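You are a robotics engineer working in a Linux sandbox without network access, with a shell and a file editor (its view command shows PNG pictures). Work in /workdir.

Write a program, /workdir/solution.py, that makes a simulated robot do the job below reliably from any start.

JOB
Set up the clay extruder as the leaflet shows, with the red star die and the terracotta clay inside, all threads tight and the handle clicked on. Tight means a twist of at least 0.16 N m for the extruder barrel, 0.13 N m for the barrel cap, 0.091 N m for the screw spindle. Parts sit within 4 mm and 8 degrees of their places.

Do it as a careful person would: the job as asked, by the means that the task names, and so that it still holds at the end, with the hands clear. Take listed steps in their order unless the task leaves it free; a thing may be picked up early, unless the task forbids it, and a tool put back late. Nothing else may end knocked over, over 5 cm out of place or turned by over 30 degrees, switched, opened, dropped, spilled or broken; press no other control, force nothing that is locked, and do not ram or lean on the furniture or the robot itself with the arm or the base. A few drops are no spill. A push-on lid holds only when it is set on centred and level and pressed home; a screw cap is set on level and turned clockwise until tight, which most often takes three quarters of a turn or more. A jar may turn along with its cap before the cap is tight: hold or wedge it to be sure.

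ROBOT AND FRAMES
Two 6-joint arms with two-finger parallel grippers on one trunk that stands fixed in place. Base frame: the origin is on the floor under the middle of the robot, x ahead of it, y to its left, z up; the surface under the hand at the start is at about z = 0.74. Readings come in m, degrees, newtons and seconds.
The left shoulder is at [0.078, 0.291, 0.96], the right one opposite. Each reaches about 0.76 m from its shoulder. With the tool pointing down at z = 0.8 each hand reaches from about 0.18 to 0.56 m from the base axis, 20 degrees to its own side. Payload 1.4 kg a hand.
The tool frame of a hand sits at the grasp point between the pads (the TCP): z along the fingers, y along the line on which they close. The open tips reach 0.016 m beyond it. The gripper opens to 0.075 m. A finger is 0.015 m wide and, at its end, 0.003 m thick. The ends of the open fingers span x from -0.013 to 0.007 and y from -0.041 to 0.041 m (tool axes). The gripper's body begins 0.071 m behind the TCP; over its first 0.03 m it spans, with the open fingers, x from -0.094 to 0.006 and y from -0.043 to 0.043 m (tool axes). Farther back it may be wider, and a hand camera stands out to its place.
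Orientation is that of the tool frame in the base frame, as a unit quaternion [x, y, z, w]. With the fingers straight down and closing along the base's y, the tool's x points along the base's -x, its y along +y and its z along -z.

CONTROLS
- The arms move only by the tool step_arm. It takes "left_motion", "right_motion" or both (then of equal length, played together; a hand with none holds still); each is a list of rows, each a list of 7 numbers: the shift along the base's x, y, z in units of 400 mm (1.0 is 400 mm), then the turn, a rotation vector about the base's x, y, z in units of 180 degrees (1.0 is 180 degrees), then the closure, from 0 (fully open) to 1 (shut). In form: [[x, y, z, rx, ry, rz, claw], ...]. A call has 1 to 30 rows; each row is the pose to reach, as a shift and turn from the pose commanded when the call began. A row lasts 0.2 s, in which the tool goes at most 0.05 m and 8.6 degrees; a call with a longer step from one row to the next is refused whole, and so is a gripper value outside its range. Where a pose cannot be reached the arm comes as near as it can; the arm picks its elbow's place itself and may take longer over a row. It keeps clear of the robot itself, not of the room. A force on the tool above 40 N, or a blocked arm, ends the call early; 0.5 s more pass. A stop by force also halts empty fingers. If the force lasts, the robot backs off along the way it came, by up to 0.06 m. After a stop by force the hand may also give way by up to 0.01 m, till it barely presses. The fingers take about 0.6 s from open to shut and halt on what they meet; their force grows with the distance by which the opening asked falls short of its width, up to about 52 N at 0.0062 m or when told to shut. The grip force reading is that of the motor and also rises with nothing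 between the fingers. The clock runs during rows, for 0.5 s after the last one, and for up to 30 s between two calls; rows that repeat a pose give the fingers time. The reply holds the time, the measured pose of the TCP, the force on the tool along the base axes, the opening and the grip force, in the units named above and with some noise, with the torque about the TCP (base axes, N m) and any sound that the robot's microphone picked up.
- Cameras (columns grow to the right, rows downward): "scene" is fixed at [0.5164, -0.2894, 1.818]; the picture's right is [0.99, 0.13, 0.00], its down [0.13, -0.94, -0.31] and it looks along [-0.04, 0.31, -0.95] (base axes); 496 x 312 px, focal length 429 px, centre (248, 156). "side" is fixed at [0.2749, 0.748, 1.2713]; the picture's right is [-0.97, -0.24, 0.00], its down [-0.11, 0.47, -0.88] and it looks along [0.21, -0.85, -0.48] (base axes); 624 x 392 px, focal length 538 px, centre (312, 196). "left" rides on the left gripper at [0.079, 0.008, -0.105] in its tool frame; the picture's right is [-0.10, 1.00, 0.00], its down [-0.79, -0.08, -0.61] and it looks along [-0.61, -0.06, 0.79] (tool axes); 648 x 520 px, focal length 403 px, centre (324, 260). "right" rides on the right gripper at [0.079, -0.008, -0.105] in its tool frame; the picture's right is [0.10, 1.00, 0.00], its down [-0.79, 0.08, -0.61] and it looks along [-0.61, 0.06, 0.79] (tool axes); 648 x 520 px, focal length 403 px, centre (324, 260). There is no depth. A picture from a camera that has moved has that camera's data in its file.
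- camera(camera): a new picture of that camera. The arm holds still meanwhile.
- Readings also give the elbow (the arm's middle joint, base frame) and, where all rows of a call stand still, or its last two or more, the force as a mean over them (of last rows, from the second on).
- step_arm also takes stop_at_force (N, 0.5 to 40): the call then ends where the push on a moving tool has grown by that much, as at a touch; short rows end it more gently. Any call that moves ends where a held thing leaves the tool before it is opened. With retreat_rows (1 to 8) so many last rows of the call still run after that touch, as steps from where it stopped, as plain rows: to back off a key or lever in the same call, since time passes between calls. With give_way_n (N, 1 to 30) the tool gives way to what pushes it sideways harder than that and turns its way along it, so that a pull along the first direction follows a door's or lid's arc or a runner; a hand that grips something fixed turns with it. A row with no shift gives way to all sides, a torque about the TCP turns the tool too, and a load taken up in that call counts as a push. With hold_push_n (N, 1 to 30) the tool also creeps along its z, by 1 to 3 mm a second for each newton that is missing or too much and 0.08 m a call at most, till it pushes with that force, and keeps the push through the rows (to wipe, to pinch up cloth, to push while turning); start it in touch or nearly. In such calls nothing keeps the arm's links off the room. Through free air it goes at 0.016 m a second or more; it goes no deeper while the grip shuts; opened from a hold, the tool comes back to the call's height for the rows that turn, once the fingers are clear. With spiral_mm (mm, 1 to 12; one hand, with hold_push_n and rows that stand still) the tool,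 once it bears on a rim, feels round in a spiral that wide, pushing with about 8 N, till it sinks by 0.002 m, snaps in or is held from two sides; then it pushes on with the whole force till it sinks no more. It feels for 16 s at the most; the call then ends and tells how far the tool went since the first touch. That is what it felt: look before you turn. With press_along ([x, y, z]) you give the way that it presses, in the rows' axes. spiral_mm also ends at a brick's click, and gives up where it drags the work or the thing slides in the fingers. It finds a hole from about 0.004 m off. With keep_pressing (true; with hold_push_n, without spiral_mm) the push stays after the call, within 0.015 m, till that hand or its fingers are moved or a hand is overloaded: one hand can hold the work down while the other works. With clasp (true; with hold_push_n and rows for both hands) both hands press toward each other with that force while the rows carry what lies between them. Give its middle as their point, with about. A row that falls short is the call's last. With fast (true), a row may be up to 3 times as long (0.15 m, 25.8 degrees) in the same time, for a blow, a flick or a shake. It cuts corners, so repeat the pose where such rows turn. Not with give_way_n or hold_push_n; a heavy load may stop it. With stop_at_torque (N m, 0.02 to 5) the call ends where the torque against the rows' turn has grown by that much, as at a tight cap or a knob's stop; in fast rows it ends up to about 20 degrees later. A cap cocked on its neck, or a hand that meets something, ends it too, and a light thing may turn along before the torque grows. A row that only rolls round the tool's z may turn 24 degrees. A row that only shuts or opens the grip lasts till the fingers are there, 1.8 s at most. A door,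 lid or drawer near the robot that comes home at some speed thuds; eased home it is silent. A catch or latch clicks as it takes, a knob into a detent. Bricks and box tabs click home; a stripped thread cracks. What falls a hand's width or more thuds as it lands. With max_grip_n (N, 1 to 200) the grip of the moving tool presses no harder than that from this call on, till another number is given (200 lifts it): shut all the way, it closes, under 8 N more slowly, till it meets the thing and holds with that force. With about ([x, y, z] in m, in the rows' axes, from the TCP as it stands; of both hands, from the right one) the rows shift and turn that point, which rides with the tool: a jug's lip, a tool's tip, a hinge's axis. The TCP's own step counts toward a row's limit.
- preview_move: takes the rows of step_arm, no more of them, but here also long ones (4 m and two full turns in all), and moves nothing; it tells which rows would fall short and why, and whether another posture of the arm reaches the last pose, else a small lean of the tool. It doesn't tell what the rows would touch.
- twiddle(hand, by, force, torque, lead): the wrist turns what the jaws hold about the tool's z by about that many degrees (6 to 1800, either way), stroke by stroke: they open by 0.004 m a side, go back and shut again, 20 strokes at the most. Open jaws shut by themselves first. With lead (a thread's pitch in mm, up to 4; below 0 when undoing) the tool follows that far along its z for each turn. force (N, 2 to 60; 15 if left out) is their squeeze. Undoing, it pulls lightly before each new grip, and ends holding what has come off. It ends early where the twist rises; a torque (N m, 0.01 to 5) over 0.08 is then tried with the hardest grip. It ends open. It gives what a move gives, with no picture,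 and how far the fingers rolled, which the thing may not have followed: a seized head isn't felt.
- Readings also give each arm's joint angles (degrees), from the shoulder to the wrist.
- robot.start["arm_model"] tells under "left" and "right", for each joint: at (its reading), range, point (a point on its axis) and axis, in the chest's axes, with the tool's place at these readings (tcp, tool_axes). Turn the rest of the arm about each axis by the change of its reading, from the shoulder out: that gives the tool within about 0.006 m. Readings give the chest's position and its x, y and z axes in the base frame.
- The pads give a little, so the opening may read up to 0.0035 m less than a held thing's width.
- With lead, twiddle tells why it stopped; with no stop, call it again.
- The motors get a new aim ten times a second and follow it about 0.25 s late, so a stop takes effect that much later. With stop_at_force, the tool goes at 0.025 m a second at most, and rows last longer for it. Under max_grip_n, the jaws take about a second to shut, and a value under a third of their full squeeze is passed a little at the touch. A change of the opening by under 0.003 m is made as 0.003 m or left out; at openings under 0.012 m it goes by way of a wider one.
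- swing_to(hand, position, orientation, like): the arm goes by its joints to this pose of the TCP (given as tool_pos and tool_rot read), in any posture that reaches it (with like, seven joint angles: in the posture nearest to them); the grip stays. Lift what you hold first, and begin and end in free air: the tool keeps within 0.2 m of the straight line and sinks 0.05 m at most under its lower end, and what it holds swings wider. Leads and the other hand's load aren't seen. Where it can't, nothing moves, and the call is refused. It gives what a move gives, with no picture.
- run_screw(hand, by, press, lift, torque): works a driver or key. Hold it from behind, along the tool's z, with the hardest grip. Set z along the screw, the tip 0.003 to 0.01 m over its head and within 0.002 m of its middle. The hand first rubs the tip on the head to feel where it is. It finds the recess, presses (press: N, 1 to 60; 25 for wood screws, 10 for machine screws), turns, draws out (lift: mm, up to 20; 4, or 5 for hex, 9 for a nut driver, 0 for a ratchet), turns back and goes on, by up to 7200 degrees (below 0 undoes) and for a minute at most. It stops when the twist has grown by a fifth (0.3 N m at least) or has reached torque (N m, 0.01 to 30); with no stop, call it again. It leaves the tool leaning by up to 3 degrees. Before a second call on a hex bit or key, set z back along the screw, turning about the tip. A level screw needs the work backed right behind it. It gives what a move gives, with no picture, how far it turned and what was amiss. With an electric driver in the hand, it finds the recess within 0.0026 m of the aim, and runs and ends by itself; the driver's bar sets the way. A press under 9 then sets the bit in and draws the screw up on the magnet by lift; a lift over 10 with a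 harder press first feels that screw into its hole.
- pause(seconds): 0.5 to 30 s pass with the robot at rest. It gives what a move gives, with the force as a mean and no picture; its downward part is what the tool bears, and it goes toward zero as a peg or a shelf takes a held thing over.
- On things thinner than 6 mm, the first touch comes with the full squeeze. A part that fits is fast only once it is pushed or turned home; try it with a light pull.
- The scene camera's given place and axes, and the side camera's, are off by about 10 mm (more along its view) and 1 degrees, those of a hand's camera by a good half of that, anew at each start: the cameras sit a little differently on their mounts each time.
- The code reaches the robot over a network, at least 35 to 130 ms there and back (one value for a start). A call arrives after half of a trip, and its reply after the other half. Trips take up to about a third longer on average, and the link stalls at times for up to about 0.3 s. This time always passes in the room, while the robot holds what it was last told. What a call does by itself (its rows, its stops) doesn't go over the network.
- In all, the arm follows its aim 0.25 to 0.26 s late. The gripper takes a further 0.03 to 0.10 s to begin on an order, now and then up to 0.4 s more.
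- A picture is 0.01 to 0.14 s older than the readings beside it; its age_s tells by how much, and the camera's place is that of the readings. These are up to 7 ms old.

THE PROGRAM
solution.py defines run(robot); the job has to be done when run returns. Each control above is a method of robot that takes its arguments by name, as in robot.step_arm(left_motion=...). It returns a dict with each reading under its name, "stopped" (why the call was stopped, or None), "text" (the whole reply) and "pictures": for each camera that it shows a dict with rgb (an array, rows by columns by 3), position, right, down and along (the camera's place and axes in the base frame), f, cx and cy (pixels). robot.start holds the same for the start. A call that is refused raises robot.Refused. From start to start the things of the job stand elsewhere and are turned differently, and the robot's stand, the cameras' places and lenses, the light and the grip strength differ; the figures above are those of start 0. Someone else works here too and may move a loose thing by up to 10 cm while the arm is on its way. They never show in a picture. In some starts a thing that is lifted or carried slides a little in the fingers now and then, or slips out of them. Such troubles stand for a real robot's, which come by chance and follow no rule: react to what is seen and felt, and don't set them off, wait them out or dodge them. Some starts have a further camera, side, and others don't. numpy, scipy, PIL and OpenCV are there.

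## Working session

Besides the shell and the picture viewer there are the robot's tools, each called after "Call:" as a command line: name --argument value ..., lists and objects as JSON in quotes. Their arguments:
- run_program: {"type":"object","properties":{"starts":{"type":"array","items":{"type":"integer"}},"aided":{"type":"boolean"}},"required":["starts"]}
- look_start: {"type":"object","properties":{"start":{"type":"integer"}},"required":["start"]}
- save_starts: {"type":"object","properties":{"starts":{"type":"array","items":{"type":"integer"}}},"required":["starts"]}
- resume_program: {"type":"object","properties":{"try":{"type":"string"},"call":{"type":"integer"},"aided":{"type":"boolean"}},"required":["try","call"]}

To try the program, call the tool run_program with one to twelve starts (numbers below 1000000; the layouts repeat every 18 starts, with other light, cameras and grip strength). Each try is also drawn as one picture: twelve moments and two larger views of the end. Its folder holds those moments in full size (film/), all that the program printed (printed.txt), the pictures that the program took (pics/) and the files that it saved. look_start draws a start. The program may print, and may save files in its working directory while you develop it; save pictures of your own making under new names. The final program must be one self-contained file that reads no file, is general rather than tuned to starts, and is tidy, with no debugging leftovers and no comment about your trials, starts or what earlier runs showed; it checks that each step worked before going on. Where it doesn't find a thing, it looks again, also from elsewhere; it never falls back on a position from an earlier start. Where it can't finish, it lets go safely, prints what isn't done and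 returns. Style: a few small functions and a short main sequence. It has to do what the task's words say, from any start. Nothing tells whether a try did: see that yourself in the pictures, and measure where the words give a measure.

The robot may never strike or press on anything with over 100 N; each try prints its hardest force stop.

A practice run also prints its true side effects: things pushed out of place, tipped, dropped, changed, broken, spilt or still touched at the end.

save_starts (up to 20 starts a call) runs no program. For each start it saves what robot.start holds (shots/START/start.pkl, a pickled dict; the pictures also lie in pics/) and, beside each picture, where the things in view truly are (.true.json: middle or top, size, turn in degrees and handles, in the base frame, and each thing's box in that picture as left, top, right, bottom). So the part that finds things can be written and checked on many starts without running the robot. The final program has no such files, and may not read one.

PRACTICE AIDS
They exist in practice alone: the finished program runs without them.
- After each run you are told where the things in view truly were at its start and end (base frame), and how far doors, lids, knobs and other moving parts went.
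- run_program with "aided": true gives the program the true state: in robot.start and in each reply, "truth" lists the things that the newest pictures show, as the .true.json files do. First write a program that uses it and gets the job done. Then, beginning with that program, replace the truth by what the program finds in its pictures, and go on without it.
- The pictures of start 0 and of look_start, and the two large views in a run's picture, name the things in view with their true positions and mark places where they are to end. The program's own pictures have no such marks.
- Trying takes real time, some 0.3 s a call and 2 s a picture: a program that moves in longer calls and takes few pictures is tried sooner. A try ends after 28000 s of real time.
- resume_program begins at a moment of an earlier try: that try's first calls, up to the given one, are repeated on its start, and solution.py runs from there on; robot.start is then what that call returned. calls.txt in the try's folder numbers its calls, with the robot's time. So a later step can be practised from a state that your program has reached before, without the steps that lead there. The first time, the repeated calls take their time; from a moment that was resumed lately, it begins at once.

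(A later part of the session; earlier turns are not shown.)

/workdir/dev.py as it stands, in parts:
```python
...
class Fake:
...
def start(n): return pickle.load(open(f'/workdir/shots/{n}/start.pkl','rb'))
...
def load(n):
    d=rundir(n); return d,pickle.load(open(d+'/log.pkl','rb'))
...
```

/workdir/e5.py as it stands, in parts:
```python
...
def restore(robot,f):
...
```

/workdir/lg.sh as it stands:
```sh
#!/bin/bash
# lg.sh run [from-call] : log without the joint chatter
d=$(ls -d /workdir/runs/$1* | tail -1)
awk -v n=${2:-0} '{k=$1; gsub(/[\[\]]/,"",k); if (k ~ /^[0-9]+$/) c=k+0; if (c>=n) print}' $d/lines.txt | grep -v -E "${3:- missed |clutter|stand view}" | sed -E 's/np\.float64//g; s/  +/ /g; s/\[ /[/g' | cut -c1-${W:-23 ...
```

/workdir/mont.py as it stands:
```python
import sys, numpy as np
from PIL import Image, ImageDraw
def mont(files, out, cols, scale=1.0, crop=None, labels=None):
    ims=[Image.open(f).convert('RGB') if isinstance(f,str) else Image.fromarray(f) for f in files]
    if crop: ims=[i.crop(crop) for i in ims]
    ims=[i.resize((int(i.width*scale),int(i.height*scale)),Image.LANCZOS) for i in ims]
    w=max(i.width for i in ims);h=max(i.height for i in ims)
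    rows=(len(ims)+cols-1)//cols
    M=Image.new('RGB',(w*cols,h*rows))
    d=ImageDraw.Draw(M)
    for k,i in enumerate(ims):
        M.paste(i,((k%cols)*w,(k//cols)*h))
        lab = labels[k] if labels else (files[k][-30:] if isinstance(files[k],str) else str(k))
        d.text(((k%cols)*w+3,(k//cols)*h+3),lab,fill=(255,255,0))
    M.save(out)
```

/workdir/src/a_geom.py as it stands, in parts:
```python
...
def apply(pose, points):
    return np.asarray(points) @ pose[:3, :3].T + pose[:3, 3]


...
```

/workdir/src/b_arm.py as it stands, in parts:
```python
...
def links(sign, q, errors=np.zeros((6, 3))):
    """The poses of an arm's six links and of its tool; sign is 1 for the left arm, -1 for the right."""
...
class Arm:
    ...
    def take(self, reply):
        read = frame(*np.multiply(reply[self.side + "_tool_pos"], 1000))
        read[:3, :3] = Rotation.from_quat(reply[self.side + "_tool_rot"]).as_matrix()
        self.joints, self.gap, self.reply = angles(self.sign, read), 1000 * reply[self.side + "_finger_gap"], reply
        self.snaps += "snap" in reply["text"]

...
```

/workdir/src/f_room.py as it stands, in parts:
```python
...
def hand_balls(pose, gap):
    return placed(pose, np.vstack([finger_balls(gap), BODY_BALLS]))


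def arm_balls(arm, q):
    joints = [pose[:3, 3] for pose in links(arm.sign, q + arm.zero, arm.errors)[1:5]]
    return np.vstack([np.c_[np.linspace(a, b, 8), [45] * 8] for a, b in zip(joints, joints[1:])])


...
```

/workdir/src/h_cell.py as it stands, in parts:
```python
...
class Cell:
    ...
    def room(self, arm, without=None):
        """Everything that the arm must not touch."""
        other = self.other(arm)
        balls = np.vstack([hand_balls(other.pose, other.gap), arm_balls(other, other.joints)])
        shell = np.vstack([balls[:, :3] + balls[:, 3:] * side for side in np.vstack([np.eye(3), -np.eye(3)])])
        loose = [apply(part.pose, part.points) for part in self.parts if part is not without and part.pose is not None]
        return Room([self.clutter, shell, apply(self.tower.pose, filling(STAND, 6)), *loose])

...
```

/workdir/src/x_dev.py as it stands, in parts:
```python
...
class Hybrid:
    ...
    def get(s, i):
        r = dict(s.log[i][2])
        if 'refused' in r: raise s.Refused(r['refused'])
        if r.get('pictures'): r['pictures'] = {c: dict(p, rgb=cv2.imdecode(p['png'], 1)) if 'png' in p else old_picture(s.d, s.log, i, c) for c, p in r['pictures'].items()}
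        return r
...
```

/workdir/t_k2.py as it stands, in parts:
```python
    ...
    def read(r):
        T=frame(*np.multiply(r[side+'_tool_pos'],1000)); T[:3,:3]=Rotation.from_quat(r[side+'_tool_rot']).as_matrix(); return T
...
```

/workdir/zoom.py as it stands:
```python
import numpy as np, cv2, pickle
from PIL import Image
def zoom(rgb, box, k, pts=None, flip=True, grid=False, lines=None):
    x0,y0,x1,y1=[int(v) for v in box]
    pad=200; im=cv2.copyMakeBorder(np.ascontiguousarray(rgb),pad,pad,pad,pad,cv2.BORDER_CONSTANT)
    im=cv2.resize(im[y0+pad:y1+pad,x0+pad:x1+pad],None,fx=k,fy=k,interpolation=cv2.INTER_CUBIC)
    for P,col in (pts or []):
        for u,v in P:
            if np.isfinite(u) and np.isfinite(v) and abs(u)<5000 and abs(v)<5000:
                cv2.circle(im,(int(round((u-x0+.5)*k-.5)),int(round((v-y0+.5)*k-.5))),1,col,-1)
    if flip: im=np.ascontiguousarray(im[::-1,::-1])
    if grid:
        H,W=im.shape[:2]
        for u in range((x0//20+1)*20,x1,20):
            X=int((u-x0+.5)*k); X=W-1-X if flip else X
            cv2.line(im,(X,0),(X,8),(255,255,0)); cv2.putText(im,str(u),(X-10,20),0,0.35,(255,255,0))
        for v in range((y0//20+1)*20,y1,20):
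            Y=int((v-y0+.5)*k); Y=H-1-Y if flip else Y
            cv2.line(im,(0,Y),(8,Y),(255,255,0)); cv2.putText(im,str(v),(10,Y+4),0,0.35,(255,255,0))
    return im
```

```bash
cd /workdir && W=170 ./lg.sh 027_start109 378 'xxxx' | grep -E "left missed|STOPPED|SETBACK|PICK|CHECKP" | awk '{k=$1; gsub(/[\[\]]/,"",k); if (k+0<620) print}' | awk 'NR%1==0' | cut -c1-130 | head -150
```

```text
[378] CHECKPOINT cap 378 t 823.5
[378] PICK spindle right 0.99 135 0 t 672.5
[379] left missed [-0. 0.84 -0.1 -0.31 -0.22 0.01] run [-9. -9. 9. 9. -9. -9.]
[383] right STOPPED stopped in row 4 (right hand): the force on the tool passed its limit at 40 N (the readings are from after the
[383] SETBACK the right arm was stopped: stopped in row 4 (right hand): the force on the tool passed its limit at 40 N (the readin
[388] left missed [-0.07 -0.15 0.11 -0.07 -0.04 -0.07] run [0. 0. 0. 0. 0. 0.]
[389] left missed [-0.15 -0.1 -0.73 0.11 0.01 0.2 ] run [-0.1 1.3 -9. 9. 0. -0.1]
[390] left missed [0.08 1.15 -0.36 0.07 -0.08 -0.24] run [-0.1 -0.7 9. -9. -0.3 0.2]
[391] left missed [0.1 -0.57 0.14 0.27 -0.14 0.04] run [-6.6 5.5 -4. -0.2 2.1 -2.5]
[393] left missed [0.32 1.08 0.29 -0.05 0.04 0.1 ] run [1.4 -5.8 -3.8 -4.2 -3.6 1.5]
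[395] left missed [0.1 0.3 0.36 -0.44 0.04 -0.1 ] run [1.6 -3.4 -1.7 -7.4 -2.7 2.3]
[397] left missed [-0.83 -0.27 0.23 -0.65 -0.03 -0.14] run [9. 9. 0.7 9. 4.5 9. ]
[399] left missed [-0.45 0.17 0.34 0.26 -0.14 -0.37] run [-2.3 -5.8 -3. -5.3 3.9 -1.8]
[401] left missed [-0.47 -0.24 0.53 -0.44 -0.48 -0.42] run [-2. -4.7 -0.9 -7.3 2.9 -2.9]
[403] left missed [0.56 0.09 -0.4 -0.01 -0.11 0.23] run [-9. 1. 9. 9. -8. -9.]
[410] CHECKPOINT survey410 410 t 880.8
[410] PICK spindle right 0.99 135 0 t 880.8
[412] PICK spindle right 0.99 130 0 t 901.0
[414] SETBACK the spindle is not where it was
[418] left missed [0.25 0.43 0.05 0.19 0.39 0.31] run [6.2 -0.8 1.5 -0.6 1.8 4.2]
[420] left missed [0.26 0.25 -0.16 -0.05 0.16 0.02] run [1.1 -4.4 -4.7 -4. -1.7 1.3]
[422] left missed [0.08 0.2 -0.12 -0.17 -0.11 -0.29] run [1.1 -3.8 -2.9 -7.2 -1.4 1.4]
[424] left missed [-0.93 -0.09 -0.22 -0.1 -0.12 -0.4 ] run [9. 9. -9. 9. 2. 9.]
[426] left missed [-0.25 -0.39 0.26 0.01 0.21 -0.14] run [-2.4 -6. -2.2 -5.4 4.8 -2.2]
[428] left missed [-0.31 -0.11 0.34 -0.07 -0.38 -0.27] run [-1.8 -5.9 0.3 -8.1 4.2 -3. ]
[430] left missed [0.68 0.03 -0.16 -0.09 -0.07 0.35] run [-9. -6.8 9. 9. -9. -9. ]
[437] CHECKPOINT survey437 437 t 942.9
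[437] PICK spindle right 0.99 135 0 t 942.9
[458] PICK spindle right 0.98 90 0 t 999.4
[466] right STOPPED stopped in row 7 (right hand): the held thing left the tool; the commanded pose is now the measured one []
[466] SETBACK the right arm was stopped: stopped in row 7 (right hand): the held thing left the tool; the commanded pose is now th
[470] SETBACK the spindle is not in the hand
[474] left missed [0.52 0.03 -0.75 0.44 0.17 0.34] run [-6. 4.3 -3.8 -0.4 2.1 -1.9]
[476] left missed [0.49 0.41 0.01 -0.15 -0.08 0.31] run [1.8 -5.2 -4.7 -4. -3.3 1.8]
[478] left missed [0.31 0.1 0.07 -0.27 -0.05 0.28] run [1.8 -4.1 -2. -7.5 -2.8 2.6]
[480] left missed [-0.84 0.24 -0.43 -0.09 0.28 -0.39] run [9. 9. 0.4 9. 4.4 9. ]
[482] left missed [-0.76 0.09 -0.15 0.09 -0.39 -0.8 ] run [-2.3 -5.3 -3.7 -4.8 4.2 -2.1]
[484] left missed [-0.37 -0.15 0.3 -0.4 -0.09 -0.19] run [-2.3 -4.8 -1.4 -7.5 2.7 -3.4]
[486] left missed [0.59 0. 0.03 -0.21 -0.18 0.37] run [-9. 1.1 9. 9. -7.6 -9. ]
[493] CHECKPOINT survey493 493 t 1061.9
[493] PICK spindle left 0.94 90 0 t 1051.2
[494] left missed [-0.77 0.21 -0.6 0.65 0.14 -0.26] run [9. 9. -9. -9. 1.2 9. ]
[495] SETBACK the spindle is not where it was
[496] left missed [-0.08 0.05 -0.04 0.14 0.02 -0.08] run [0. 0. 0. 0. 0. 0.]
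[497] left missed [-0.01 -0.61 -0.84 0.81 -0.09 0.1 ] run [-0. -3. -6. 9. -0. -0.]
[498] left missed [0.42 -0.02 0.53 -0.87 -0. 0.55] run [-9. -9. 9. 9. -1.3 -9. ]
[499] left missed [0.94 0.16 -0.23 -0.05 0.31 0.54] run [6.1 -1. 2.4 -1.4 1.9 4.5]
[501] left missed [0.33 0.28 0.85 -0.35 -0.04 -0.13] run [1.8 -4.7 -5. -4.3 -1.8 1.5]
[503] left missed [0.3 -0.01 0.49 -0.25 0.3 -0.06] run [1.2 -3.8 -1.9 -7.5 -1.6 1.3]
[505] left missed [-0.77 -0.19 -0.46 0.31 -0.02 -0.36] run [9. 9. -9. 9. 2.4 9. ]
[507] left missed [-0.56 -0.22 0.61 0.04 -0.23 -0.49] run [-2.2 -6.1 -2.4 -5. 4.9 -2.1]
[509] left missed [-0.19 -0.11 0.37 -0.08 -0.1 -0.33] run [-2.1 -5.7 0.7 -8.1 3.8 -3.3]
[511] left missed [0.49 -0.15 -0.16 -0.38 -0.11 0.39] run [-9. -6.8 9. 9. -9. -9. ]
[518] CHECKPOINT survey518 518 t 1111.0
[518] PICK spindle left 0.95 75 0 t 1101.3
[519] left missed [-0.51 0.48 -0.82 1.03 0.44 -0.24] run [9. 9. -9. -3.3 -2.5 9. ]
[521] left missed [-0.34 -0.17 -0.5 -0.05 0.01 -0.06] run [-0.4 2.5 1.6 -3.5 0.2 0.8]
[522] left missed [-0.06 -0.01 0. -0.04 -0. 0.06] run [0. 0. -0.7 0. 0.8 0. ]
[523] left missed [-0.23 0.07 -0.12 0.19 -0.13 -0.03] run [-0.4 1.3 0.7 -2. -0.8 -0. ]
[524] left missed [0.01 -0. 0.03 -0.03 0.01 -0.1 ] run [0. 0. 0. 0. 0. 0.]
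[525] left missed [-0.05 -0.64 -0.39 1.13 0.01 -0.05] run [-0.2 -4.1 -2.6 6.8 -0.1 -0.1]
[526] CHECKPOINT spindle_held 526 t 1130.2
[527] left missed [-0.09 -0.33 -0.77 -1.34 0.8 0.23] run [-7.7 9. 9. -9. -0.8 -0.9]
[531] left missed [-0.01 0.27 0.26 -1.23 0.26 -0.18] run [-0.5 1. 0.3 -2.7 0.3 0.8]
[534] left missed [-0.01 -0.25 0.12 -0.57 -0.2 -0.15] run [0. 0.7 0. -1.3 0. -0.5]
[535] left missed [0.03 0.09 -0.03 -0.32 0.1 -0.06] run [0. 0. 0. -0.5 0. 0. ]
[536] left missed [-0.01 0.32 -0.11 0.13 0.06 -0.03] run [0. 1.1 0. 0. 0. 0. ]
[537] left missed [-0.09 -0.12 0.11 -0.01 -0.41 -0.05] run [0. -0.1 1.5 -2.9 0.3 0.1]
[540] left missed [0.26 0.13 -0.89 1.13 0.12 -0.07] run [-9. 7.4 -9. 9. -9. -9. ]
[541] left missed [0.04 0.14 0.07 -0.03 0.06 -0.04] run [0. 0. 0. 0. 0. 0.]
[542] left missed [0.3 0.52 0.1 0.32 -0.71 0.15] run [-3.5 -7. 3.1 5.3 -3.3 -1.8]
[543] left missed [0.22 0.35 0.25 -0.68 0.67 -0.06] run [9. 9. -9. 9. 9. 9.]
[547] left missed [0.14 -0.08 0.26 0.77 0.1 -0.09] run [-2.7 2.6 5.7 -9. -1. -3.5]
[548] left missed [-0.02 -0.12 -0.13 -0.04 -0.08 -0.3 ] run [0.1 -0.1 0.3 0.8 0.1 -0.1]
[549] left missed [-0.13 -0.45 -0.36 0.86 -0.5 0.12] run [-0.5 -2.9 5.2 -6. -2.8 -5.3]
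[550] left missed [0.24 0.5 -1.76 1.93 -0.21 -0.9 ] run [-9. 9. -9. 9. -9. -9.]
[551] left missed [-0.03 0.08 0.52 -0.35 0.22 0.04] run [0. 0. 0. 0. 0. 0.]
[552] left missed [0.16 0.48 -0.58 0.5 -0.06 0.3 ] run [9. 9. -9. 9. 9. 9.]
[553] left missed [0.09 0.05 -0. 0.05 -0.53 0.17] run [0. 0. 0. 0. -0.8 0. ]
[554] left missed [0.05 0.03 -0.04 0.18 -0.08 0.14] run [0. 0. 0. 0. -0.9 -0.4]
[555] left missed [-0.09 -0.11 -0.52 1.2 -0.4 0.47] run [-0.2 -2.3 4.7 -5.2 -1.7 -4. ]
[556] left missed [0.36 0.2 -0.75 1.03 0.28 -0.63] run [-9. 9. -9. 9. -9. -9.]
[557] left missed [0. 0.29 0.07 0.3 0.38 -0.02] run [0. 0. 0. 0. 0. 0.]
[558] left missed [0.1 0.27 -0.29 0.31 -0.02 0.3 ] run [9. 9. -9. 9. 9. 9.]
[559] left missed [-0.06 -0.22 -0.35 1.16 -0.58 0.18] run [-0.4 -2.5 5. -5.6 -2.8 -4.7]
[560] left missed [0.26 0.29 -1. 1.46 0.33 -0.96] run [-9. 9. -9. 9. -9. -9.]
[561] left missed [-0. 0.18 0.22 -0.04 0.4 0.02] run [0. 0. 0. 0. 0. 0.]
[562] left missed [0.04 -0.03 0.14 -0.02 0.05 0.14] run [9. 9. -9. 9. 9. 9.]
[563] left missed [-0.05 -0.14 -0.51 1.25 -0.37 0.51] run [-0.5 -2.8 5.4 -6. -2.7 -4.9]
[564] left missed [0.27 0.36 -1.2 1.61 0.23 -0.92] run [-9. 9. -9. 9. -9. -9.]
[565] left missed [0.05 -0.01 0.48 -0.25 0.69 0.2 ] run [0. 0. 0. 0. 0. 0.]
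[568] left missed [-0.07 0.33 -0.43 0.28 -0.06 -0.04] run [9. 9. -9. 9. 9. 9.]
[569] left missed [-0.23 -0.39 0.01 0.79 -0.7 0.12] run [-0.6 -2.5 4.8 -5.7 -2.8 -5. ]
[570] left missed [0.08 0.35 -0.97 1.33 -0.03 -0.96] run [-9. 9. -9. 9. -9. -9.]
[571] left missed [-0.02 0.16 0.34 -0.28 0.53 0.1 ] run [0. 0. 0. 0. 0. 0.]
[572] left missed [0.05 0.15 -0.32 0.32 0.09 0.3 ] run [9. 9. -9. 9. 9. 9.]
[573] left missed [-0.15 -0.24 -0.61 1.57 -0.6 0.15] run [-0.5 -2.6 4.9 -5.6 -2.7 -4.7]
[574] left missed [0.05 0. -0.58 1.08 0.2 -0.81] run [-9. 9. -9. 9. -9. -9.]
[575] left missed [-0.06 0.05 0.45 -0.18 0.45 -0.13] run [0. 0. 0. 0. 0. 0.]
[576] left missed [0.03 -0.04 0.25 -0.4 -0.01 -0.1 ] run [9. 9. -9. 9. 9. 9.]
[577] left missed [-0.07 -0.26 -0.32 1.18 -0.28 0.19] run [-0.5 -2.8 5.5 -6.3 -2.8 -5.1]
[578] left missed [0.14 0.12 -0.84 1.42 0.5 -1.05] run [-9. 9. -9. 9. -9. -9.]
[579] left missed [-0.02 0.06 0.51 -0.36 0.48 0.04] run [0. 0. 0. 0. 0. 0.]
[580] left missed [-0.04 -0.02 0.08 0.15 -0.04 0. ] run [9. 9. -9. 9. 9. 9.]
[581] left missed [-0.25 -0.44 -0.06 0.88 -0.84 0.13] run [-0.6 -2.8 5.3 -5.8 -2.8 -5. ]
[582] left missed [0.05 0.53 -1.54 2.04 0.02 -1.08] run [-9. 9. -9. 9. -9. -9.]
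[583] left missed [-0.01 0.13 0.39 -0.24 0.33 -0.1 ] run [0. 0. 0. 0. 0. 0.]
[586] left missed [0. 0.18 -0.2 0.27 0.06 0.18] run [9. 9. -9. 9. 9. 9.]
[587] left missed [-0.12 -0.51 0.32 0.47 -0.34 -0.09] run [-0.5 -2.6 5. -5.6 -2.7 -4.8]
[588] left missed [0.1 -0.02 -0.59 1.19 0.49 -0.83] run [-9. 9. -9. 9. -9. -9.]
[589] left missed [-0.01 0.18 0.37 -0.25 0.38 -0.05] run [0. 0. 0. 0. 0. 0.]
[590] left missed [0.04 -0.45 0.64 -0.3 0.08 -0.09] run [9. 9. -9. 9. 9. 9.]
[591] left missed [-0.1 -0.38 -0.37 1.33 -0.35 0.31] run [-0.5 -3.2 5.8 -6.2 -2.7 -5.1]
[592] left missed [-0.02 0.15 -1.12 1.74 0.16 -1.09] run [-9. 9. -9. 9. -9. -9.]
[593] left missed [-0.04 0.05 0.41 -0.23 0.47 0.02] run [0. 0. 0. 0. 0. 0.]
[594] left missed [-0.02 0.26 -0.58 0.45 -0.11 0.02] run [9. 9. -9. 9. 9. 9.]
[595] left missed [-0.27 -0.22 -0.64 1.61 -0.77 0.25] run [-0.6 -2.5 4.6 -5.4 -2.9 -5. ]
[596] left missed [-0.02 0.08 -0.53 0.94 -0.17 -1. ] run [-9. 9. -9. 9. -9. -9.]
[597] left missed [-0.02 -0.03 0.46 -0.19 0.51 0.39] run [0. 0. 0. 0. 0. 0.]
[598] left missed [0.01 -0.26 0.47 -0.6 0.03 -0.07] run [9. 9. -9. 9. 9. 9.]
[599] left missed [-0.12 -0.41 -0.18 1.03 -0.23 0.33] run [-0.5 -3. 5.6 -6.5 -2.7 -5.1]
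[600] left missed [0.02 0.35 -1.46 2.08 0.08 -1.22] run [-9. 9. -9. 9. -9. -9.]
[601] left missed [-0.08 0.19 0.23 -0.15 0.34 0. ] run [0. 0. 0. 0. 0. 0.]
[604] left missed [-0.01 0.14 -0.29 0.13 -0.01 -0.06] run [9. 9. -9. 9. 9. 9.]
[605] left missed [-0.13 -0.35 -0.18 0.8 -0.35 -0.1 ] run [-0.5 -2.6 4.9 -5.8 -2.8 -5.1]
[606] left missed [0.2 0.08 -0.88 1.33 0.35 -0.65] run [-9. 9. -9. 9. -9. -9.]
[607] left missed [-0.05 0.19 0.23 -0.1 0.35 -0.09] run [0. 0. 0. 0. 0. 0.]
[608] left missed [-0.04 -0.04 -0.03 -0.06 -0.11 -0.1 ] run [9. 9. -9. 9. 9. 9.]
[609] left missed [-0.17 -0.31 -0.59 1.53 -0.5 0.45] run [-0.6 -2.8 5.1 -6. -2.9 -5.1]
[610] left missed [-0.3 0.11 -0.82 1.8 -1.05 -2.65] run [-9. 9. -9. 9. -9. -9.]
[611] left missed [-0.07 0.18 0.1 0.08 0.32 0.17] run [0. 0. 0. 0. 0. 0.]
[612] left missed [-0.03 -0.37 0.81 -0.75 -0.08 -0.32] run [9. 9. -9. 9. 9. 9.]
[613] left missed [-0.23 -0.47 -0.38 1.31 -1.5 -1.3 ] run [-0.6 -3.1 5.9 -6.6 -2.8 -5.3]
[614] left missed [-0.14 0.04 0.29 -0.38 -0.78 -0.41] run [0. 0. 0. 0. 0. 0.]
[615] left missed [0.04 -0.71 0.31 -0.03 -0.26 -0.32] run [3. -3.6 -4.1 9. 1.9 3.4]
[617] CHECKPOINT spindle 617 t 1385.7
[617] PICK handle left 0.94 40 0 t 1385.7
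[619] left missed [-1.19 2.1 0.12 0.6 -0.59 -0.54] run [-9. 9. -5.7 9. -9. -9. ]
```

```bash
cd /workdir && cat > t_l.py <<'E'
import pickle,sys,numpy as np
np.set_printoptions(precision=3,suppress=True,linewidth=200)
L=pickle.load(open(f'runs/{sys.argv[1]}/log.pkl','rb'))
for i in map(int,sys.argv[2:]):
    n,k,r=L[i]
    print(i,n,{a:b for a,b in k.items() if 'motion' not in a})
    for a,b in k.items():
        if 'motion' in a: print(len(b), np.array(b)[[0,-1]]*[400,400,400,180,180,180,1])
    print('   ',r.get('text','')[:900].replace('\n',' | '))
E
python3 t_l.py 027_start109 615 619 621
```

```text
615 step_arm {}
8 [[ -7.891   4.98    5.839   0.877  -0.201   1.475   0.387]
 [-27.59   -9.937  41.024   0.012  -0.392   0.548   0.387]]
    t: 1385.7 | left_tool_pos: [0.5257, 0.0324, 1.0005] | left_tool_rot: [-0.171, 0.854, 0.072, 0.486] | left_force: [-1.4, 2.2, -2.0] | left_moment: [-0.06, -0.01, -0.01] | left_finger_gap: 0.0456 | left_gripper_force: 0.0 | left_joint angles: [40.9, 34.0, 0.0, 69.1, 37.8, 138.2, 45.5] | left_elbow: [0.187, 0.1901, 1.1789] | right_tool_pos: [0.4734, -0.1723, 1.0628] | right_tool_rot: [-0.513, 0.789, 0.188, 0.282] | right_force: [-0.3, 0.2, -0.8] | right_moment: [0.01, 0.01, -0.05] | right_finger_gap: 0.075 | right_gripper_force: 0.2 | right_joint angles: [9.0, 22.8, 0.0, 61.7, 71.7, 57.3, -50.1] | right_elbow: [0.1811, -0.281, 1.2028] | left joints allow a turn about the tool's z of: [50.0, -70.0] | chest position: [0.0, 0.0002, 0.9599] | chest axes: [[1.0, 0.0, 0.0], [0.0, 1.0, 0.0], [0.0, 0.0, 1.0]] | stops so far: 1, the hardest at 40 N
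619 step_arm {}
29 [[   0.       0.       0.       0.       0.       0.       0.44 ]
 [ -73.265    4.238 -195.986   24.837   11.846 -134.867    0.44 ]]
    t: 1407.9 | left_tool_pos: [0.452, 0.0265, 0.8257] | left_tool_rot: [0.811, 0.484, -0.256, 0.205] | left_force: [-2.1, -1.6, 4.0] | left_moment: [0.11, 0.08, 0.07] | left_finger_gap: 0.0416 | left_gripper_force: 0.0 | left_joint angles: [26.7, 47.6, 0.0, 75.0, 52.6, 51.9, -89.9] | left_elbow: [0.2521, 0.203, 1.1379] | right_tool_pos: [0.2681, -0.399, 0.9796] | right_tool_rot: [0.085, 0.996, 0.003, -0.005] | right_force: [1.2, 0.2, -0.8] | right_moment: [0.03, 0.07, 0.0] | right_finger_gap: 0.075 | right_gripper_force: 0.1 | right_joint angles: [-23.0, 0.7, 0.0, 104.0, 75.8, 89.9, -13.3] | right_elbow: [0.0819, -0.3091, 1.2242] | left joints allow a turn about the tool's z of: [20.0, -210.0] | the left forearm leant on something, up to 8 N | chest position: [-0.0002, 0.0002, 0.9599] | chest axes: [[1.0, 0.0, 0.0003], [0.0, 1.0, 0.0], [-0.0003, 0.0, 1.0]] | stops so far: 1, the hardest at 40 N
621 step_arm {}
6 [[  1.482  -6.841  -0.188  -1.518  -1.38   -0.922   0.44 ]
 [  3.908   4.784 -30.231   0.033   0.327   0.026   0.44 ]]
    t: 1410.0 | left_tool_pos: [0.4794, 0.0176, 0.8207] | left_tool_rot: [0.818, 0.463, -0.228, 0.254] | left_force: [-12.6, 1.4, 6.7] | left_moment: [-0.18, -0.31, 0.03] | left_finger_gap: 0.0416 | left_gripper_force: 0.1 | left_joint angles: [26.1, 48.7, 0.0, 75.1, 45.0, 51.5, -91.0] | left_elbow: [0.256, 0.2039, 1.134] | right_tool_pos: [0.2681, -0.3991, 0.9796] | right_tool_rot: [0.085, 0.996, 0.002, -0.005] | right_force: [1.1, -0.7, 1.2] | right_moment: [0.03, 0.08, -0.01] | right_finger_gap: 0.075 | right_gripper_force: 0.1 | right_joint angles: [-23.0, 0.7, 0.0, 104.0, 75.8, 89.9, -13.3]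 | right_elbow: [0.0819, -0.3091, 1.2242] | left joints allow a turn about the tool's z of: [20.0, -210.0] | the left forearm leant on something, up to 13 N | chest position: [-0.0003, 0.0001, 0.9599] | chest axes: [[1.0, 0.0, 0.0004], [0.0, 1.0, 0.0001], [-0.0004, -0.0001, 1.0]] | stops so far: 1, the hardest at 40 N
```

```bash
cd /workdir && cat > t_txt.py <<'E'
import pickle,sys,glob,re,collections
for d in sorted(glob.glob(f'runs/{sys.argv[1]}*')):
    try: L=pickle.load(open(d+'/log.pkl','rb'))
    except Exception: continue
    C=collections.defaultdict(list)
    for i,(n,k,r) in enumerate(L):
        for l in (r.get('text') or r.get('refused') or '').split('\n'):
            if not re.match(r'(t:|left_|right_|chest|stops so far|left joints allow|right joints allow|picture|\s*$)',l): C[re.sub(r'[-0-9.]+','#',l)[:150]].append(i)
    print(d)
    for k,v in C.items():
        if not re.search(sys.argv[2] if len(sys.argv)>2 else 'zzzz',k): print('   ',len(v),v[:8],k)
E
python3 t_txt.py 027
```

```text
runs/027_start108
    250 [4, 6, 8, 10, 12, 14, 16, 18] taken
    1 [735] heard: snap
runs/027_start109
    198 [4, 6, 8, 10, 12, 14, 16, 18] taken
    1 [95] stopped in row # (left hand): the held thing left the tool; the commanded pose is now the measured one
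    1 [175] stopped in row # (left hand): the torque grew by the amount asked; the commanded pose is now the measured one
    1 [383] stopped in row # (right hand): the force on the tool passed its limit at # N (the readings are from after the stop); the commanded pose is now the mea
    1 [466] stopped in row # (right hand): the held thing left the tool; the commanded pose is now the measured one
    24 [619, 621, 622, 623, 624, 625, 626, 627] the left forearm leant on something, up to # N
    1 [684] heard: snap
runs/027_start110
    156 [4, 6, 8, 10, 12, 14, 16, 18] taken
    1 [594] heard: snap
runs/027_start111
    226 [4, 6, 8, 10, 12, 14, 16, 18] taken
    2 [163, 182] stopped in row # (left hand): the torque grew by the amount asked; the commanded pose is now the measured one
    1 [598] heard: snap
runs/027_start112
    170 [4, 6, 8, 10, 12, 14, 16, 18] taken
    1 [193] stopped in row # (left hand): the torque grew by the amount asked; the commanded pose is now the measured one
runs/027_start113
    140 [4, 6, 8, 10, 12, 14, 16, 18] taken
    1 [133] left hand out of reach, approached as far as the arm can: row # (row #: the arm would meet the robot's body; short by # m and # degrees)
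    1 [509] heard: snap
```

```bash
cd /workdir && cat dev.py sim.py t_plan.py
```

```text
"""dev loader: execs the source modules into this namespace"""
import glob,pickle,sys,os
for _f in sorted(glob.glob('/workdir/src/[a-w]_*.py')): exec(compile(open(_f).read(),_f,'exec'))
from zoom import zoom
from mont import mont
np.set_printoptions(precision=2,suppress=True,linewidth=200)
class Fake:
    def __init__(s,start): s.start=start
def start(n): return pickle.load(open(f'/workdir/shots/{n}/start.pkl','rb'))
def overlay(v,bodies,k=3,pad=25,reach=1):
    pts=[];allp=[]
    for b in bodies:
        e=v.edges(b,reach); u=v.pixels(e[0],b.pose); ok=(abs(v.misses(b,e))<1)&(e[3]>.2)
        pts+=[(u[ok],(255,255,0)),(u[~ok],(255,0,0))]; allp.append(u)
    u=np.vstack(allp)
    if not len(u): u=np.array([[200,200],[300,300.]])
    return zoom(v.rgb,(*(u.min(0)-pad),*(u.max(0)+pad)),k,pts,flip=v.arm is not None)
exec(compile(open('/workdir/src/x_dev.py').read(),'x_dev','exec')); LOUD=True
from PIL import Image
def rundir(n): return sorted(glob.glob(f'/workdir/runs/{n}*'))[-1] if not os.path.isdir(str(n)) else n
def load(n):
    d=rundir(n); return d,pickle.load(open(d+'/log.pkl','rb'))
def picture(d,log,i,cam=None):
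    P=log[i][2]['pictures']; cam=cam or list(P)[0]
    if 'png' in P[cam]: return dict(P[cam],rgb=cv2.imdecode(P[cam]['png'],1))
    if i==0: f=f'{d}/pics/000_{cam}.png'
    else:
        F=sorted((f for f in glob.glob(d+'/pics/*.png') if int(os.path.basename(f).split('_')[0])>0),key=lambda f:int(os.path.basename(f).split('_')[0]))
        f=F[-sum(1 for l in log[i:] if l[2].get('pictures'))]; assert f.endswith(cam+'.png')
    return dict(P[cam],rgb=np.array(Image.open(f).convert('RGB')))
class Done(BaseException): pass
class Replay:
    replay=True
    class Refused(Exception): pass
    def __init__(s,n,until=10**9):
        s.d,s.log=load(n); s.i=0; s.until=until; s.start=s.get(0)
    def get(s,i):
        r=dict(s.log[i][2])
        if 'refused' in r: raise s.Refused(r['refused'])
        if r.get('pictures'): r['pictures']={c:picture(s.d,s.log,i,c) for c in r['pictures']}
        return r
    def __getattr__(s,name):
        def call(**k):
            s.i+=1
            if s.i>=len(s.log) or s.i>s.until: raise Done('end')
            if s.log[s.i][0]!=name: raise Done(f'diverged at {s.i}: {name} vs {s.log[s.i][0]}')
            return s.get(s.i)
        return call
"""crude stand-in robot for catching program errors: python3 sim.py layout [files]"""
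import sys,pickle,json,glob,os,numpy as np,cv2,time
G={'__name__':'sol'}; exec(compile(open(os.environ.get('SOL','/workdir/solution.py')).read(),'solution.py','exec'),G); globals().update({k:v for k,v in G.items() if not k.startswith('__')})
NAMES=dict(die='star die',barrel='extruder barrel',clay='terracotta clay roll',piston='brass piston',cap='barrel cap',spindle='screw spindle',handle='tee handle')
STANDS={**{k:(510,50) for k in(0,4,16)},1:(560,50),7:(510,100),2:(510,250),15:(510,250),**{k:(510,150) for k in(3,10,11,12,13,14)},5:(460,300),8:(460,300),6:(510,100),17:(510,100),9:(560,100)}
COL=dict(die=(130,30,25),barrel=(120,122,118),clay=(150,70,35),piston=(120,95,35),cap=(45,45,42),spindle=(125,125,120),handle=(190,145,30))
G['fit_mount']=lambda v:True
ARMS={}; _i=Arm.__init__
def init(s,robot,side): _i(s,robot,side); ARMS[side]=s
Arm.__init__=init
class Sim:
    class Refused(Exception): pass
    def __init__(s,n):
        st=pickle.load(open(f'/workdir/shots/{n}/start.pkl','rb')); s.T={}; s.st=st; s.t=0; s.calls=0; s.pics=0
        for f in glob.glob(f'/workdir/shots/{n}/pics/*.true.json'): s.T.update({t['name']:t for t in json.load(open(f))['things']})
        s.stand=Body(STAND,frame(*STANDS[n%18],TABLE)); s.parts=kit(); s.turn={}
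        for p in s.parts:
            t=s.T[NAMES[p.name]]; p.pose=frame(*np.array(t['centre'])*1000,rz=t['yaw'])@{'barrel':frame(ry=95),'spindle':frame(ry=-90)}.get(p.name,np.eye(4))@frame(z=-p.height/2)
        s.other=[(Body([box(-np.array(t['size'])*500,np.array(t['size'])*500)],frame(*np.array(t['centre'])*1000,rz=t['yaw'])),(170,130,85) if 'block' in k else (30,60,130)) for k,t in s.T.items() if k not in NAMES.values() and 'extruder' not in k]
        s.q={a:np.delete(st[a+'_joint angles'],2) for a in('left','right')}; s.sg=dict(left=1,right=-1)
        s.cmd={a:links(s.sg[a],s.q[a])[-1] for a in s.q}; s.gap=dict(left=75,right=75); s.held={}; s.mz=0
        s.mount={a:inv(s.cmd[a])@camera_pose(st['pictures'][a]) for a in s.q}
        s.start=dict(s.reply(),pictures={c:s.shot(c) for c in st['pictures']})
    def tool(s,a): return links(s.sg[a],s.q[a])[-1]
    def truth(s):
        T=dict(s.T)
        for p in s.parts:
            up=p.pose[2,2]>.7; v=p.pose[:3,0] if up else p.pose[:3,2]*(1 if p.name=='barrel' else -1)
            T[NAMES[p.name]]=dict(name=NAMES[p.name],centre=list(p.middle/1000),yaw=round(math.degrees(math.atan2(v[1],v[0]))),tilt=0 if up else 90,size=s.T[NAMES[p.name]]['size'])
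        T['extruder stand']=dict(name='extruder stand',centre=list((s.stand.pose[:3,3]+(2.5,0,33))/1000),yaw=-90,tilt=0,size=[.13,.105,.066]); return list(T.values())
    def reply(s,text='',stopped=None):
        r=dict(t=round(s.t,1),text=text,stopped=stopped,truth=s.truth())
        for a in s.q:
            P=s.tool(a); r.update({a+'_tool_pos':list(P[:3,3]/1000),a+'_tool_rot':list(Rotation.from_matrix(P[:3,:3]).as_quat()),a+'_force':[0,0,0],a+'_moment':[0,0,s.mz],a+'_finger_gap':s.gap[a]/1000,a+'_gripper_force':0,a+'_joint angles':list(np.insert(s.q[a],2,0))})
        return r
    def shot(s,c):
        p=dict(s.st['pictures'][c]); h,w=p['rgb'].shape[:2]; P=s.tool(c)@s.mount[c] if c in s.q else camera_pose(p)
        im=np.zeros((h*2,w*2,3),np.uint8); im[:]=(62,92,72); I=inv(P); S=[]
        bodies=[(s.stand,(150,145,125))]+[(q,COL[q.name]) for q in s.parts]+s.other+[(Fingers(s.tool(a),s.gap[a]),(30,28,25)) for a in s.q]
        for b,col in bodies:
            for k,so in enumerate(b.solids):
                v=apply(I@b.pose,so.corners)
                if v[:,2].min()>10: S.append((np.linalg.norm(v.mean(0)),v,np.array(col)*(1-.13*(k%3))))
        for _,v,col in sorted(S,key=lambda x:-x[0]):
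            u=((v[:,:2]/v[:,2:]*p['f']+(p['cx'],p['cy']))*2-.5)*16
            cv2.fillConvexPoly(im,cv2.convexHull(np.clip(u,-1e6,1e6).astype(np.int32)),col.tolist(),cv2.LINE_8,4)
        p.update(rgb=cv2.resize(im,(w,h),interpolation=cv2.INTER_AREA),position=list(P[:3,3]/1000),right=list(P[:3,0]),down=list(P[:3,1]),along=list(P[:3,2])); return p
    def camera(s,camera): s.pics+=1; return dict(pictures={camera:s.shot(camera)},truth=s.truth())
    def pause(s,seconds): s.t+=seconds; return s.reply()
    def swing_to(s,hand,**k): s.cmd[hand]=s.tool(hand); return s.reply()
    def step_arm(s,left_motion=None,right_motion=None,**o):
        a='left' if left_motion else 'right'; rows=left_motion or right_motion; c0=s.cmd[a]; last=np.zeros(6); s.calls+=1; text=''
        assert 0<len(rows)<=30; json.dumps([rows,o]); s.t+=.6+.2*len(rows); load=ARMS[a].load if a in ARMS else 0; q0=s.q[a]; h0=heading(s.tool(a))
        for row in rows:
            d=np.array(row[:6])*[400,400,400,180,180,180]
            if norm((d-last)[:3])>50 or norm(change(frame(*last),frame(*d))[3:])>8.6 or not 0<=row[6]<=1: raise s.Refused('step')
            last=d; s.cmd[a]=changed(c0,d); q=angles(s.sg[a],s.cmd[a]); gap=75*(1-row[6])
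            if a in s.held and gap>s.gap[a]+1:
                p,_=s.held.pop(a); s.t+=.5
                if norm(p.pose[:2,3]-s.stand.pose[:2,3])<8:
                    p.pose=frame(*s.stand.pose[:3,3]+(0,0,max(p.seat,p.landing-s.turn.get(p.name,0)/360*p.thread.lead) if p.thread else p.seat),rz=heading(p.pose))
                else: p.pose=raised(p.pose,TABLE-apply(p.pose,np.vstack([x.corners for x in p.solids]))[:,2].min())
            if a not in s.held:
                if gap<1 and s.gap[a]>1:
                    s.t+=1; h0=heading(s.tool(a))
                    for p in s.parts:
                        if norm(apply(p.pose,p.points)-apply(s.tool(a),(0,0,9)),axis=1).min()<3 and p.name not in('die','clay','piston')[:3*(norm(p.pose[:2,3]-s.stand.pose[:2,3])<8)]: s.held[a]=(p,inv(s.tool(a))@p.pose); gap=p.width-1
                s.gap[a]=gap
            on=a in s.held and np.any(load)
            if not on or row is rows[-1]: s.q[a]=np.clip(s.q[a],q-load-SAG-FRICTION,q-load-SAG+FRICTION)
            if (s.q[a]<JOINT_LOW-3).any() or (s.q[a]>JOINT_HIGH+3).any(): text='out of reach'
            if a in s.held: s.held[a][0].pose=s.tool(a)@s.held[a][1]
        s.mz=0
        if a in s.held and norm(s.held[a][0].pose[:2,3]-s.stand.pose[:2,3])<8 and np.any(load):
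            p=s.held[a][0]; s.turn[p.name]=s.turn.get(p.name,0)+h0-heading(s.tool(a)); s.mz=.15+.5*(s.turn[p.name]>360/p.thread.lead*(p.landing-p.seat) if p.thread else 0)
            if p.name=='handle' and norm(load)>4: text='heard: snap'
        return s.reply(text)
if __name__=='__main__':
    os.makedirs('/tmp/sim',exist_ok=True); os.chdir('/tmp/sim'); t0=time.time(); r=Sim(int(sys.argv[1])); G['run'](r)
    os.system(f'cp lines.txt lines{sys.argv[1]}.txt')
    print('layout',sys.argv[1],'calls',r.calls,'pics',r.pics,'sim',round(r.t),'real',round(time.time()-t0),[(p.name[:3],*(p.pose[:3,3]-r.stand.pose[:3,3]).round().astype(int).tolist()) for p in r.parts])
from dev import *
import json,time
exec(open('e2.py').read().split('def setup')[0])
STANDS={**{k:(510,50) for k in(0,4,16)},1:(560,50),7:(510,100),2:(510,250),15:(510,250),**{k:(510,150) for k in(3,10,11,12,13,14)},5:(460,300),8:(460,300),6:(510,100),17:(510,100),9:(560,100)}
def truth_of(n):
    T={}
    for f in glob.glob(f'shots/{n}/pics/*.true.json'):
        for t in json.load(open(f))['things']: T[t['name']]=t
    return T
def fake_cell(n):
    global TRUTH
    T=truth_of(n); TRUTH=T.get
    cell=Cell(Fake(start(n))); cell.tower.pose=frame(*STANDS[n%18],TABLE)
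    for a in (cell.left,cell.right):
        a.home=a.joints_for(frame(270,400*a.sign,980)@pointing(10*a.sign,0)); a.joints=a.home
    for p in cell.parts: p.pose=true_pose(p) if NAMES[p.name] in T else None
    cl=[]
    for k,t in T.items():
        if k not in NAMES.values() and k!='extruder stand' and 'leaflet' not in k:
            h=np.array(t['size'])*500; cl.append(apply(frame(*centre(k),rz=t['yaw']),filling([box(-h,h)],6)))
    cell.clutter=np.vstack(cl); return cell
if __name__=='__main__':
  for n in map(int,sys.argv[1:]):
    cell=fake_cell(n); L,R=cell.left,cell.right; out=[]; t0=time.time()
    for part in cell.parts:
        if part.pose is None: out.append(part.name+'?'); continue
        suits=building_pitches(cell,part); g=building_grasp(cell,part,part.pose,cell.room(L,part),suits)
        s=f"{part.name[:3]} {g.mark:.1f}@{g.pitch}"
        if g.mark<.6:
            m,arm,take,pose=staging(cell,part,suits)
            s+=f" >{m:.1f}"+(f"{arm.side[0]}@{take.pitch}/{take.twist} {apply(pose,(0,0,part.height/2))[:2].round().astype(int)}" if arm else '')
        out.append(s); cell.add(part,part.seat)
    print(n,' | '.join(out),round(time.time()-t0),'s',flush=True)
```

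```bash
cd /workdir && ls runs/027_start109/ck_* && cat > t_c1.py <<'E'
from dev import *
exec(open('e5.py').read())
d,log=load('027_start109')
class R: truth={}; n=0
REC=R()
cell=restore(Fake(None),d+'/ck_spindle.pkl')
L=cell.left
for i in (619,621,624,653,655,662):
    L.take(log[i][2]); room=cell.room(L,cell.parts[-1]); b=arm_balls(L,L.joints)
    g=room.tree.query(b[:,:3])[0]-b[:,3]; h=hand_balls(L.pose,40); gh=room.tree.query(h[:,:3])[0]-h[:,3]
    print(i,g.round()[8:],gh.min(),[l for l in log[i][2]['text'].split('\n') if 'leant' in l], b[g.argmin()])
E
OMP_NUM_THREADS=1 python3 t_c1.py
```

```text
runs/027_start109/ck_barrel.pkl
runs/027_start109/ck_barrel_held.pkl
runs/027_start109/ck_cap.pkl
runs/027_start109/ck_cap_held.pkl
runs/027_start109/ck_clay.pkl
runs/027_start109/ck_clay_held.pkl
runs/027_start109/ck_die.pkl
runs/027_start109/ck_die_held.pkl
runs/027_start109/ck_handle_held.pkl
runs/027_start109/ck_piston.pkl
runs/027_start109/ck_piston_held.pkl
runs/027_start109/ck_spindle.pkl
runs/027_start109/ck_spindle_held.pkl
runs/027_start109/ck_survey122.pkl
runs/027_start109/ck_survey410.pkl
runs/027_start109/ck_survey437.pkl
runs/027_start109/ck_survey493.pkl
runs/027_start109/ck_survey518.pkl
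runs/027_start109/ck_survey58.pkl
runs/027_start109/ck_survey652.pkl
runs/027_start109/ck_survey714.pkl
619 [327. 291. 255. 220. 185. 151. 117.  84.  84.  77.  69.  62.  56.  50.  45.  41.] 22.914373043494074 ['the left forearm leant on something, up to 8 N'] [475.4   92.47 980.12  45.  ]
621 [321. 286. 250. 214. 179. 144. 110.  77.  77.  69.  61.  53.  46.  40.  35.  30.] 3.2125773185867494 ['the left forearm leant on something, up to 13 N'] [486.65  92.99 971.3   45.  ]
624 [317. 282. 246. 210. 175. 140. 106.  73.  73.  64.  56.  49.  41.  35.  29.  25.] -5.264302010593223 ['the left forearm leant on something, up to 18 N'] [492.24  92.6  967.63  45.  ]
653 [311. 275. 239. 203. 168. 132.  98.  64.  64.  59.  54.  50.  47.  45.  45.  45.] 30.63570821351906 ['the left forearm leant on something, up to 9 N'] [482.34 112.25 959.29  45.  ]
655 [300. 263. 227. 191. 155. 120.  85.  50.  50.  46.  43.  41.  40.  40.  41.  38.] 25.527606574434415 ['the left forearm leant on something, up to 12 N'] [485.56 110.15 925.35  45.  ]
662 [301. 264. 228. 192. 156. 121.  85.  50.  50.  46.  43.  41.  40.  40.  41.  37.] 24.58770700620485 ['the left forearm leant on something, up to 12 N'] [484.27 108.12 923.62  45.  ]
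```

```bash
cd /workdir && ls runs/027_start109/ runs/027_start109/film | head -50; grep -n -E "^ *(619|621|653|662)\b" runs/027_start109/calls.txt | cut -c1-150
```

```text
runs/027_start109/:
calls.txt
ck_barrel.pkl
ck_barrel_held.pkl
ck_cap.pkl
ck_cap_held.pkl
ck_clay.pkl
ck_clay_held.pkl
ck_die.pkl
ck_die_held.pkl
ck_handle_held.pkl
ck_piston.pkl
ck_piston_held.pkl
ck_spindle.pkl
ck_spindle_held.pkl
ck_survey122.pkl
ck_survey410.pkl
ck_survey437.pkl
ck_survey493.pkl
ck_survey518.pkl
ck_survey58.pkl
ck_survey652.pkl
ck_survey714.pkl
film
film.png
lines.txt
log.pkl
pics
printed.txt
solution.py

runs/027_start109/film:
00_0s.png
01_37s.png
02_86s.png
03_143s.png
04_219s.png
05_369s.png
06_515s.png
07_798s.png
08_961s.png
09_1145s.png
10_1412s.png
11_1580s.png
619:619 1407.9 s step_arm
621:621 1410.0 s step_arm
653:653 1471.6 s step_arm
662:662 1484.4 s step_arm
```

View /workdir/runs/027_start109/film/10_1412s.png

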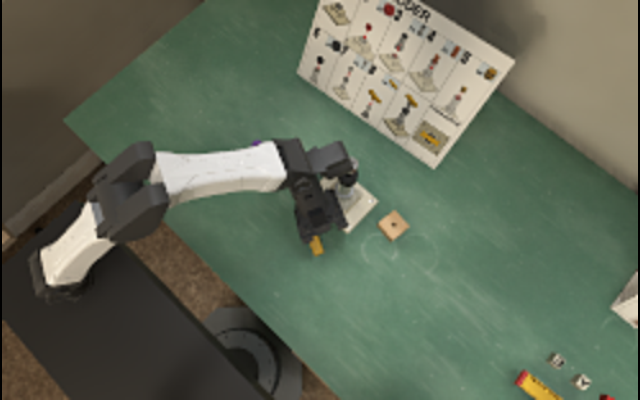

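```bash
cd /workdir && cat > t_c1.py <<'E'
from dev import *
exec(open('e5.py').read())
d,log=load('027_start109')
class R: truth={}; n=0
REC=R()
cell=restore(Fake(None),d+'/ck_spindle.pkl')
L=cell.left
P=np.vstack([apply(p.pose,p.points) for p in cell.parts[:-1]])
for i in range(615,668):
    if 'text' not in log[i][2] or log[i][0]=='camera': continue
    L.take(log[i][2]); K=links(1,L.joints+L.zero,L.errors)
    q=apply(inv(K[3]),P); k=norm(q-(74,0,60),axis=1).argmin()
    print(i,q[k].round(),'top',apply(inv(K[3]),cell.axis+(0,0,227)).round(),[l for l in log[i][2]['text'].split('\n') if 'leant' in l])
E
OMP_NUM_THREADS=1 python3 t_c1.py | grep -E "leant|^6(1|3[0-2])"; python3 -c "
import pickle;s=pickle.load(open('/workdir/shots/0/start.pkl','rb'));print(s['arm_model']['left'])"
```

```text
615 [239. 122. -36.] top [241. 125. -34.] []
618 [240. 122. -37.] top [241. 125. -34.] []
619 [103.  -8.  80.] top [ 91. -12.  93.] ['the left forearm leant on something, up to 8 N']
621 [101. -10.  70.] top [ 91. -19.  82.] ['the left forearm leant on something, up to 13 N']
622 [ 91. -14.  80.] top [ 91. -17.  82.] ['the left forearm leant on something, up to 13 N']
623 [ 90. -17.  78.] top [ 91. -20.  80.] ['the left forearm leant on something, up to 15 N']
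624 [ 89. -18.  75.] top [ 89. -21.  77.] ['the left forearm leant on something, up to 18 N']
625 [ 89. -18.  74.] top [ 89. -21.  75.] ['the left forearm leant on something, up to 20 N']
626 [ 90. -18.  72.] top [ 90. -21.  74.] ['the left forearm leant on something, up to 20 N']
627 [100.  -9.  69.] top [ 89. -18.  81.] ['the left forearm leant on something, up to 22 N']
628 [ 89. -16.  78.] top [ 89. -19.  79.] ['the left forearm leant on something, up to 23 N']
629 [ 89. -16.  77.] top [ 89. -19.  79.] ['the left forearm leant on something, up to 15 N']
630 [ 89. -16.  77.] top [ 89. -19.  79.] ['the left forearm leant on something, up to 15 N']
631 [123. -45.  80.] top [123. -48.  82.] ['the left forearm leant on something, up to 15 N']
632 [ 251. -425.   85.] top [ 239. -439.   84.] []
653 [ 74. -28.  86.] top [ 50. -37.  94.] ['the left forearm leant on something, up to 9 N']
655 [ 95. -22.  77.] top [ 31. -37.  90.] ['the left forearm leant on something, up to 12 N']
656 [ 96. -22.  77.] top [ 32. -36.  90.] ['the left forearm leant on something, up to 7 N']
657 [ 96. -21.  78.] top [ 32. -36.  91.] ['the left forearm leant on something, up to 7 N']
658 [ 94. -21.  77.] top [ 30. -36.  92.] ['the left forearm leant on something, up to 17 N']
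659 [ 94. -20.  77.] top [ 31. -34.  92.] ['the left forearm leant on something, up to 11 N']
660 [ 96. -17.  76.] top [ 32. -32.  91.] ['the left forearm leant on something, up to 10 N']
661 [ 61. -19.  80.] top [ 34. -28.  91.] ['the left forearm leant on something, up to 10 N']
662 [ 95. -20.  77.] top [ 31. -34.  92.] ['the left forearm leant on something, up to 12 N']
663 [ 95. -20.  77.] top [ 31. -34.  92.] ['the left forearm leant on something, up to 10 N']
664 [75.  1. 90.] top [ 62.   2. 102.] ['the left forearm leant on something, up to 11 N']
666 [277.   3. -47.] top [280.   5. -45.] ['the left forearm leant on something, up to 5 N']
{'at': [27.74, 9.85, 0.0, 97.32, 72.35, 90.81, 27.1], 'range': [[-148.0, 173.0], [-88.0, 118.0], [0.0, 0.0], [2.0, 175.0], [-88.0, 88.0], [2.0, 178.0], [-118.0, 118.0]], 'point': [[0.06, 0.3, -0.0409], [0.0777, 0.2907, 0.0], [0.0777, 0.2907, 0.0], [0.1177, 0.2697, 0.2601], [0.3405, 0.1525, 0.2451], [0.376, 0.1338, 0.1714], [0.3416, 0.1525, 0.1358]], 'axis': [[0.0, 0.0, -1.0], [0.4654, 0.8851, 0.0], [0.0, 0.0, 0.0], [0.4654, 0.8851, 0.0], [0.4654, 0.8851, 0.0], [0.8851, -0.4654, 0.0084], [-0.014, -0.0086, 0.9999]], 'slides': [False, False, False, False, False, False, False], 'tcp': [0.2994, 0.1541, 0.0042], 'tool_axes': [[-0.9998, 0.011, -0.0139], [0.0109, 0.9999, 0.0088], [0.014, 0.0086, -0.9999]]}
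```

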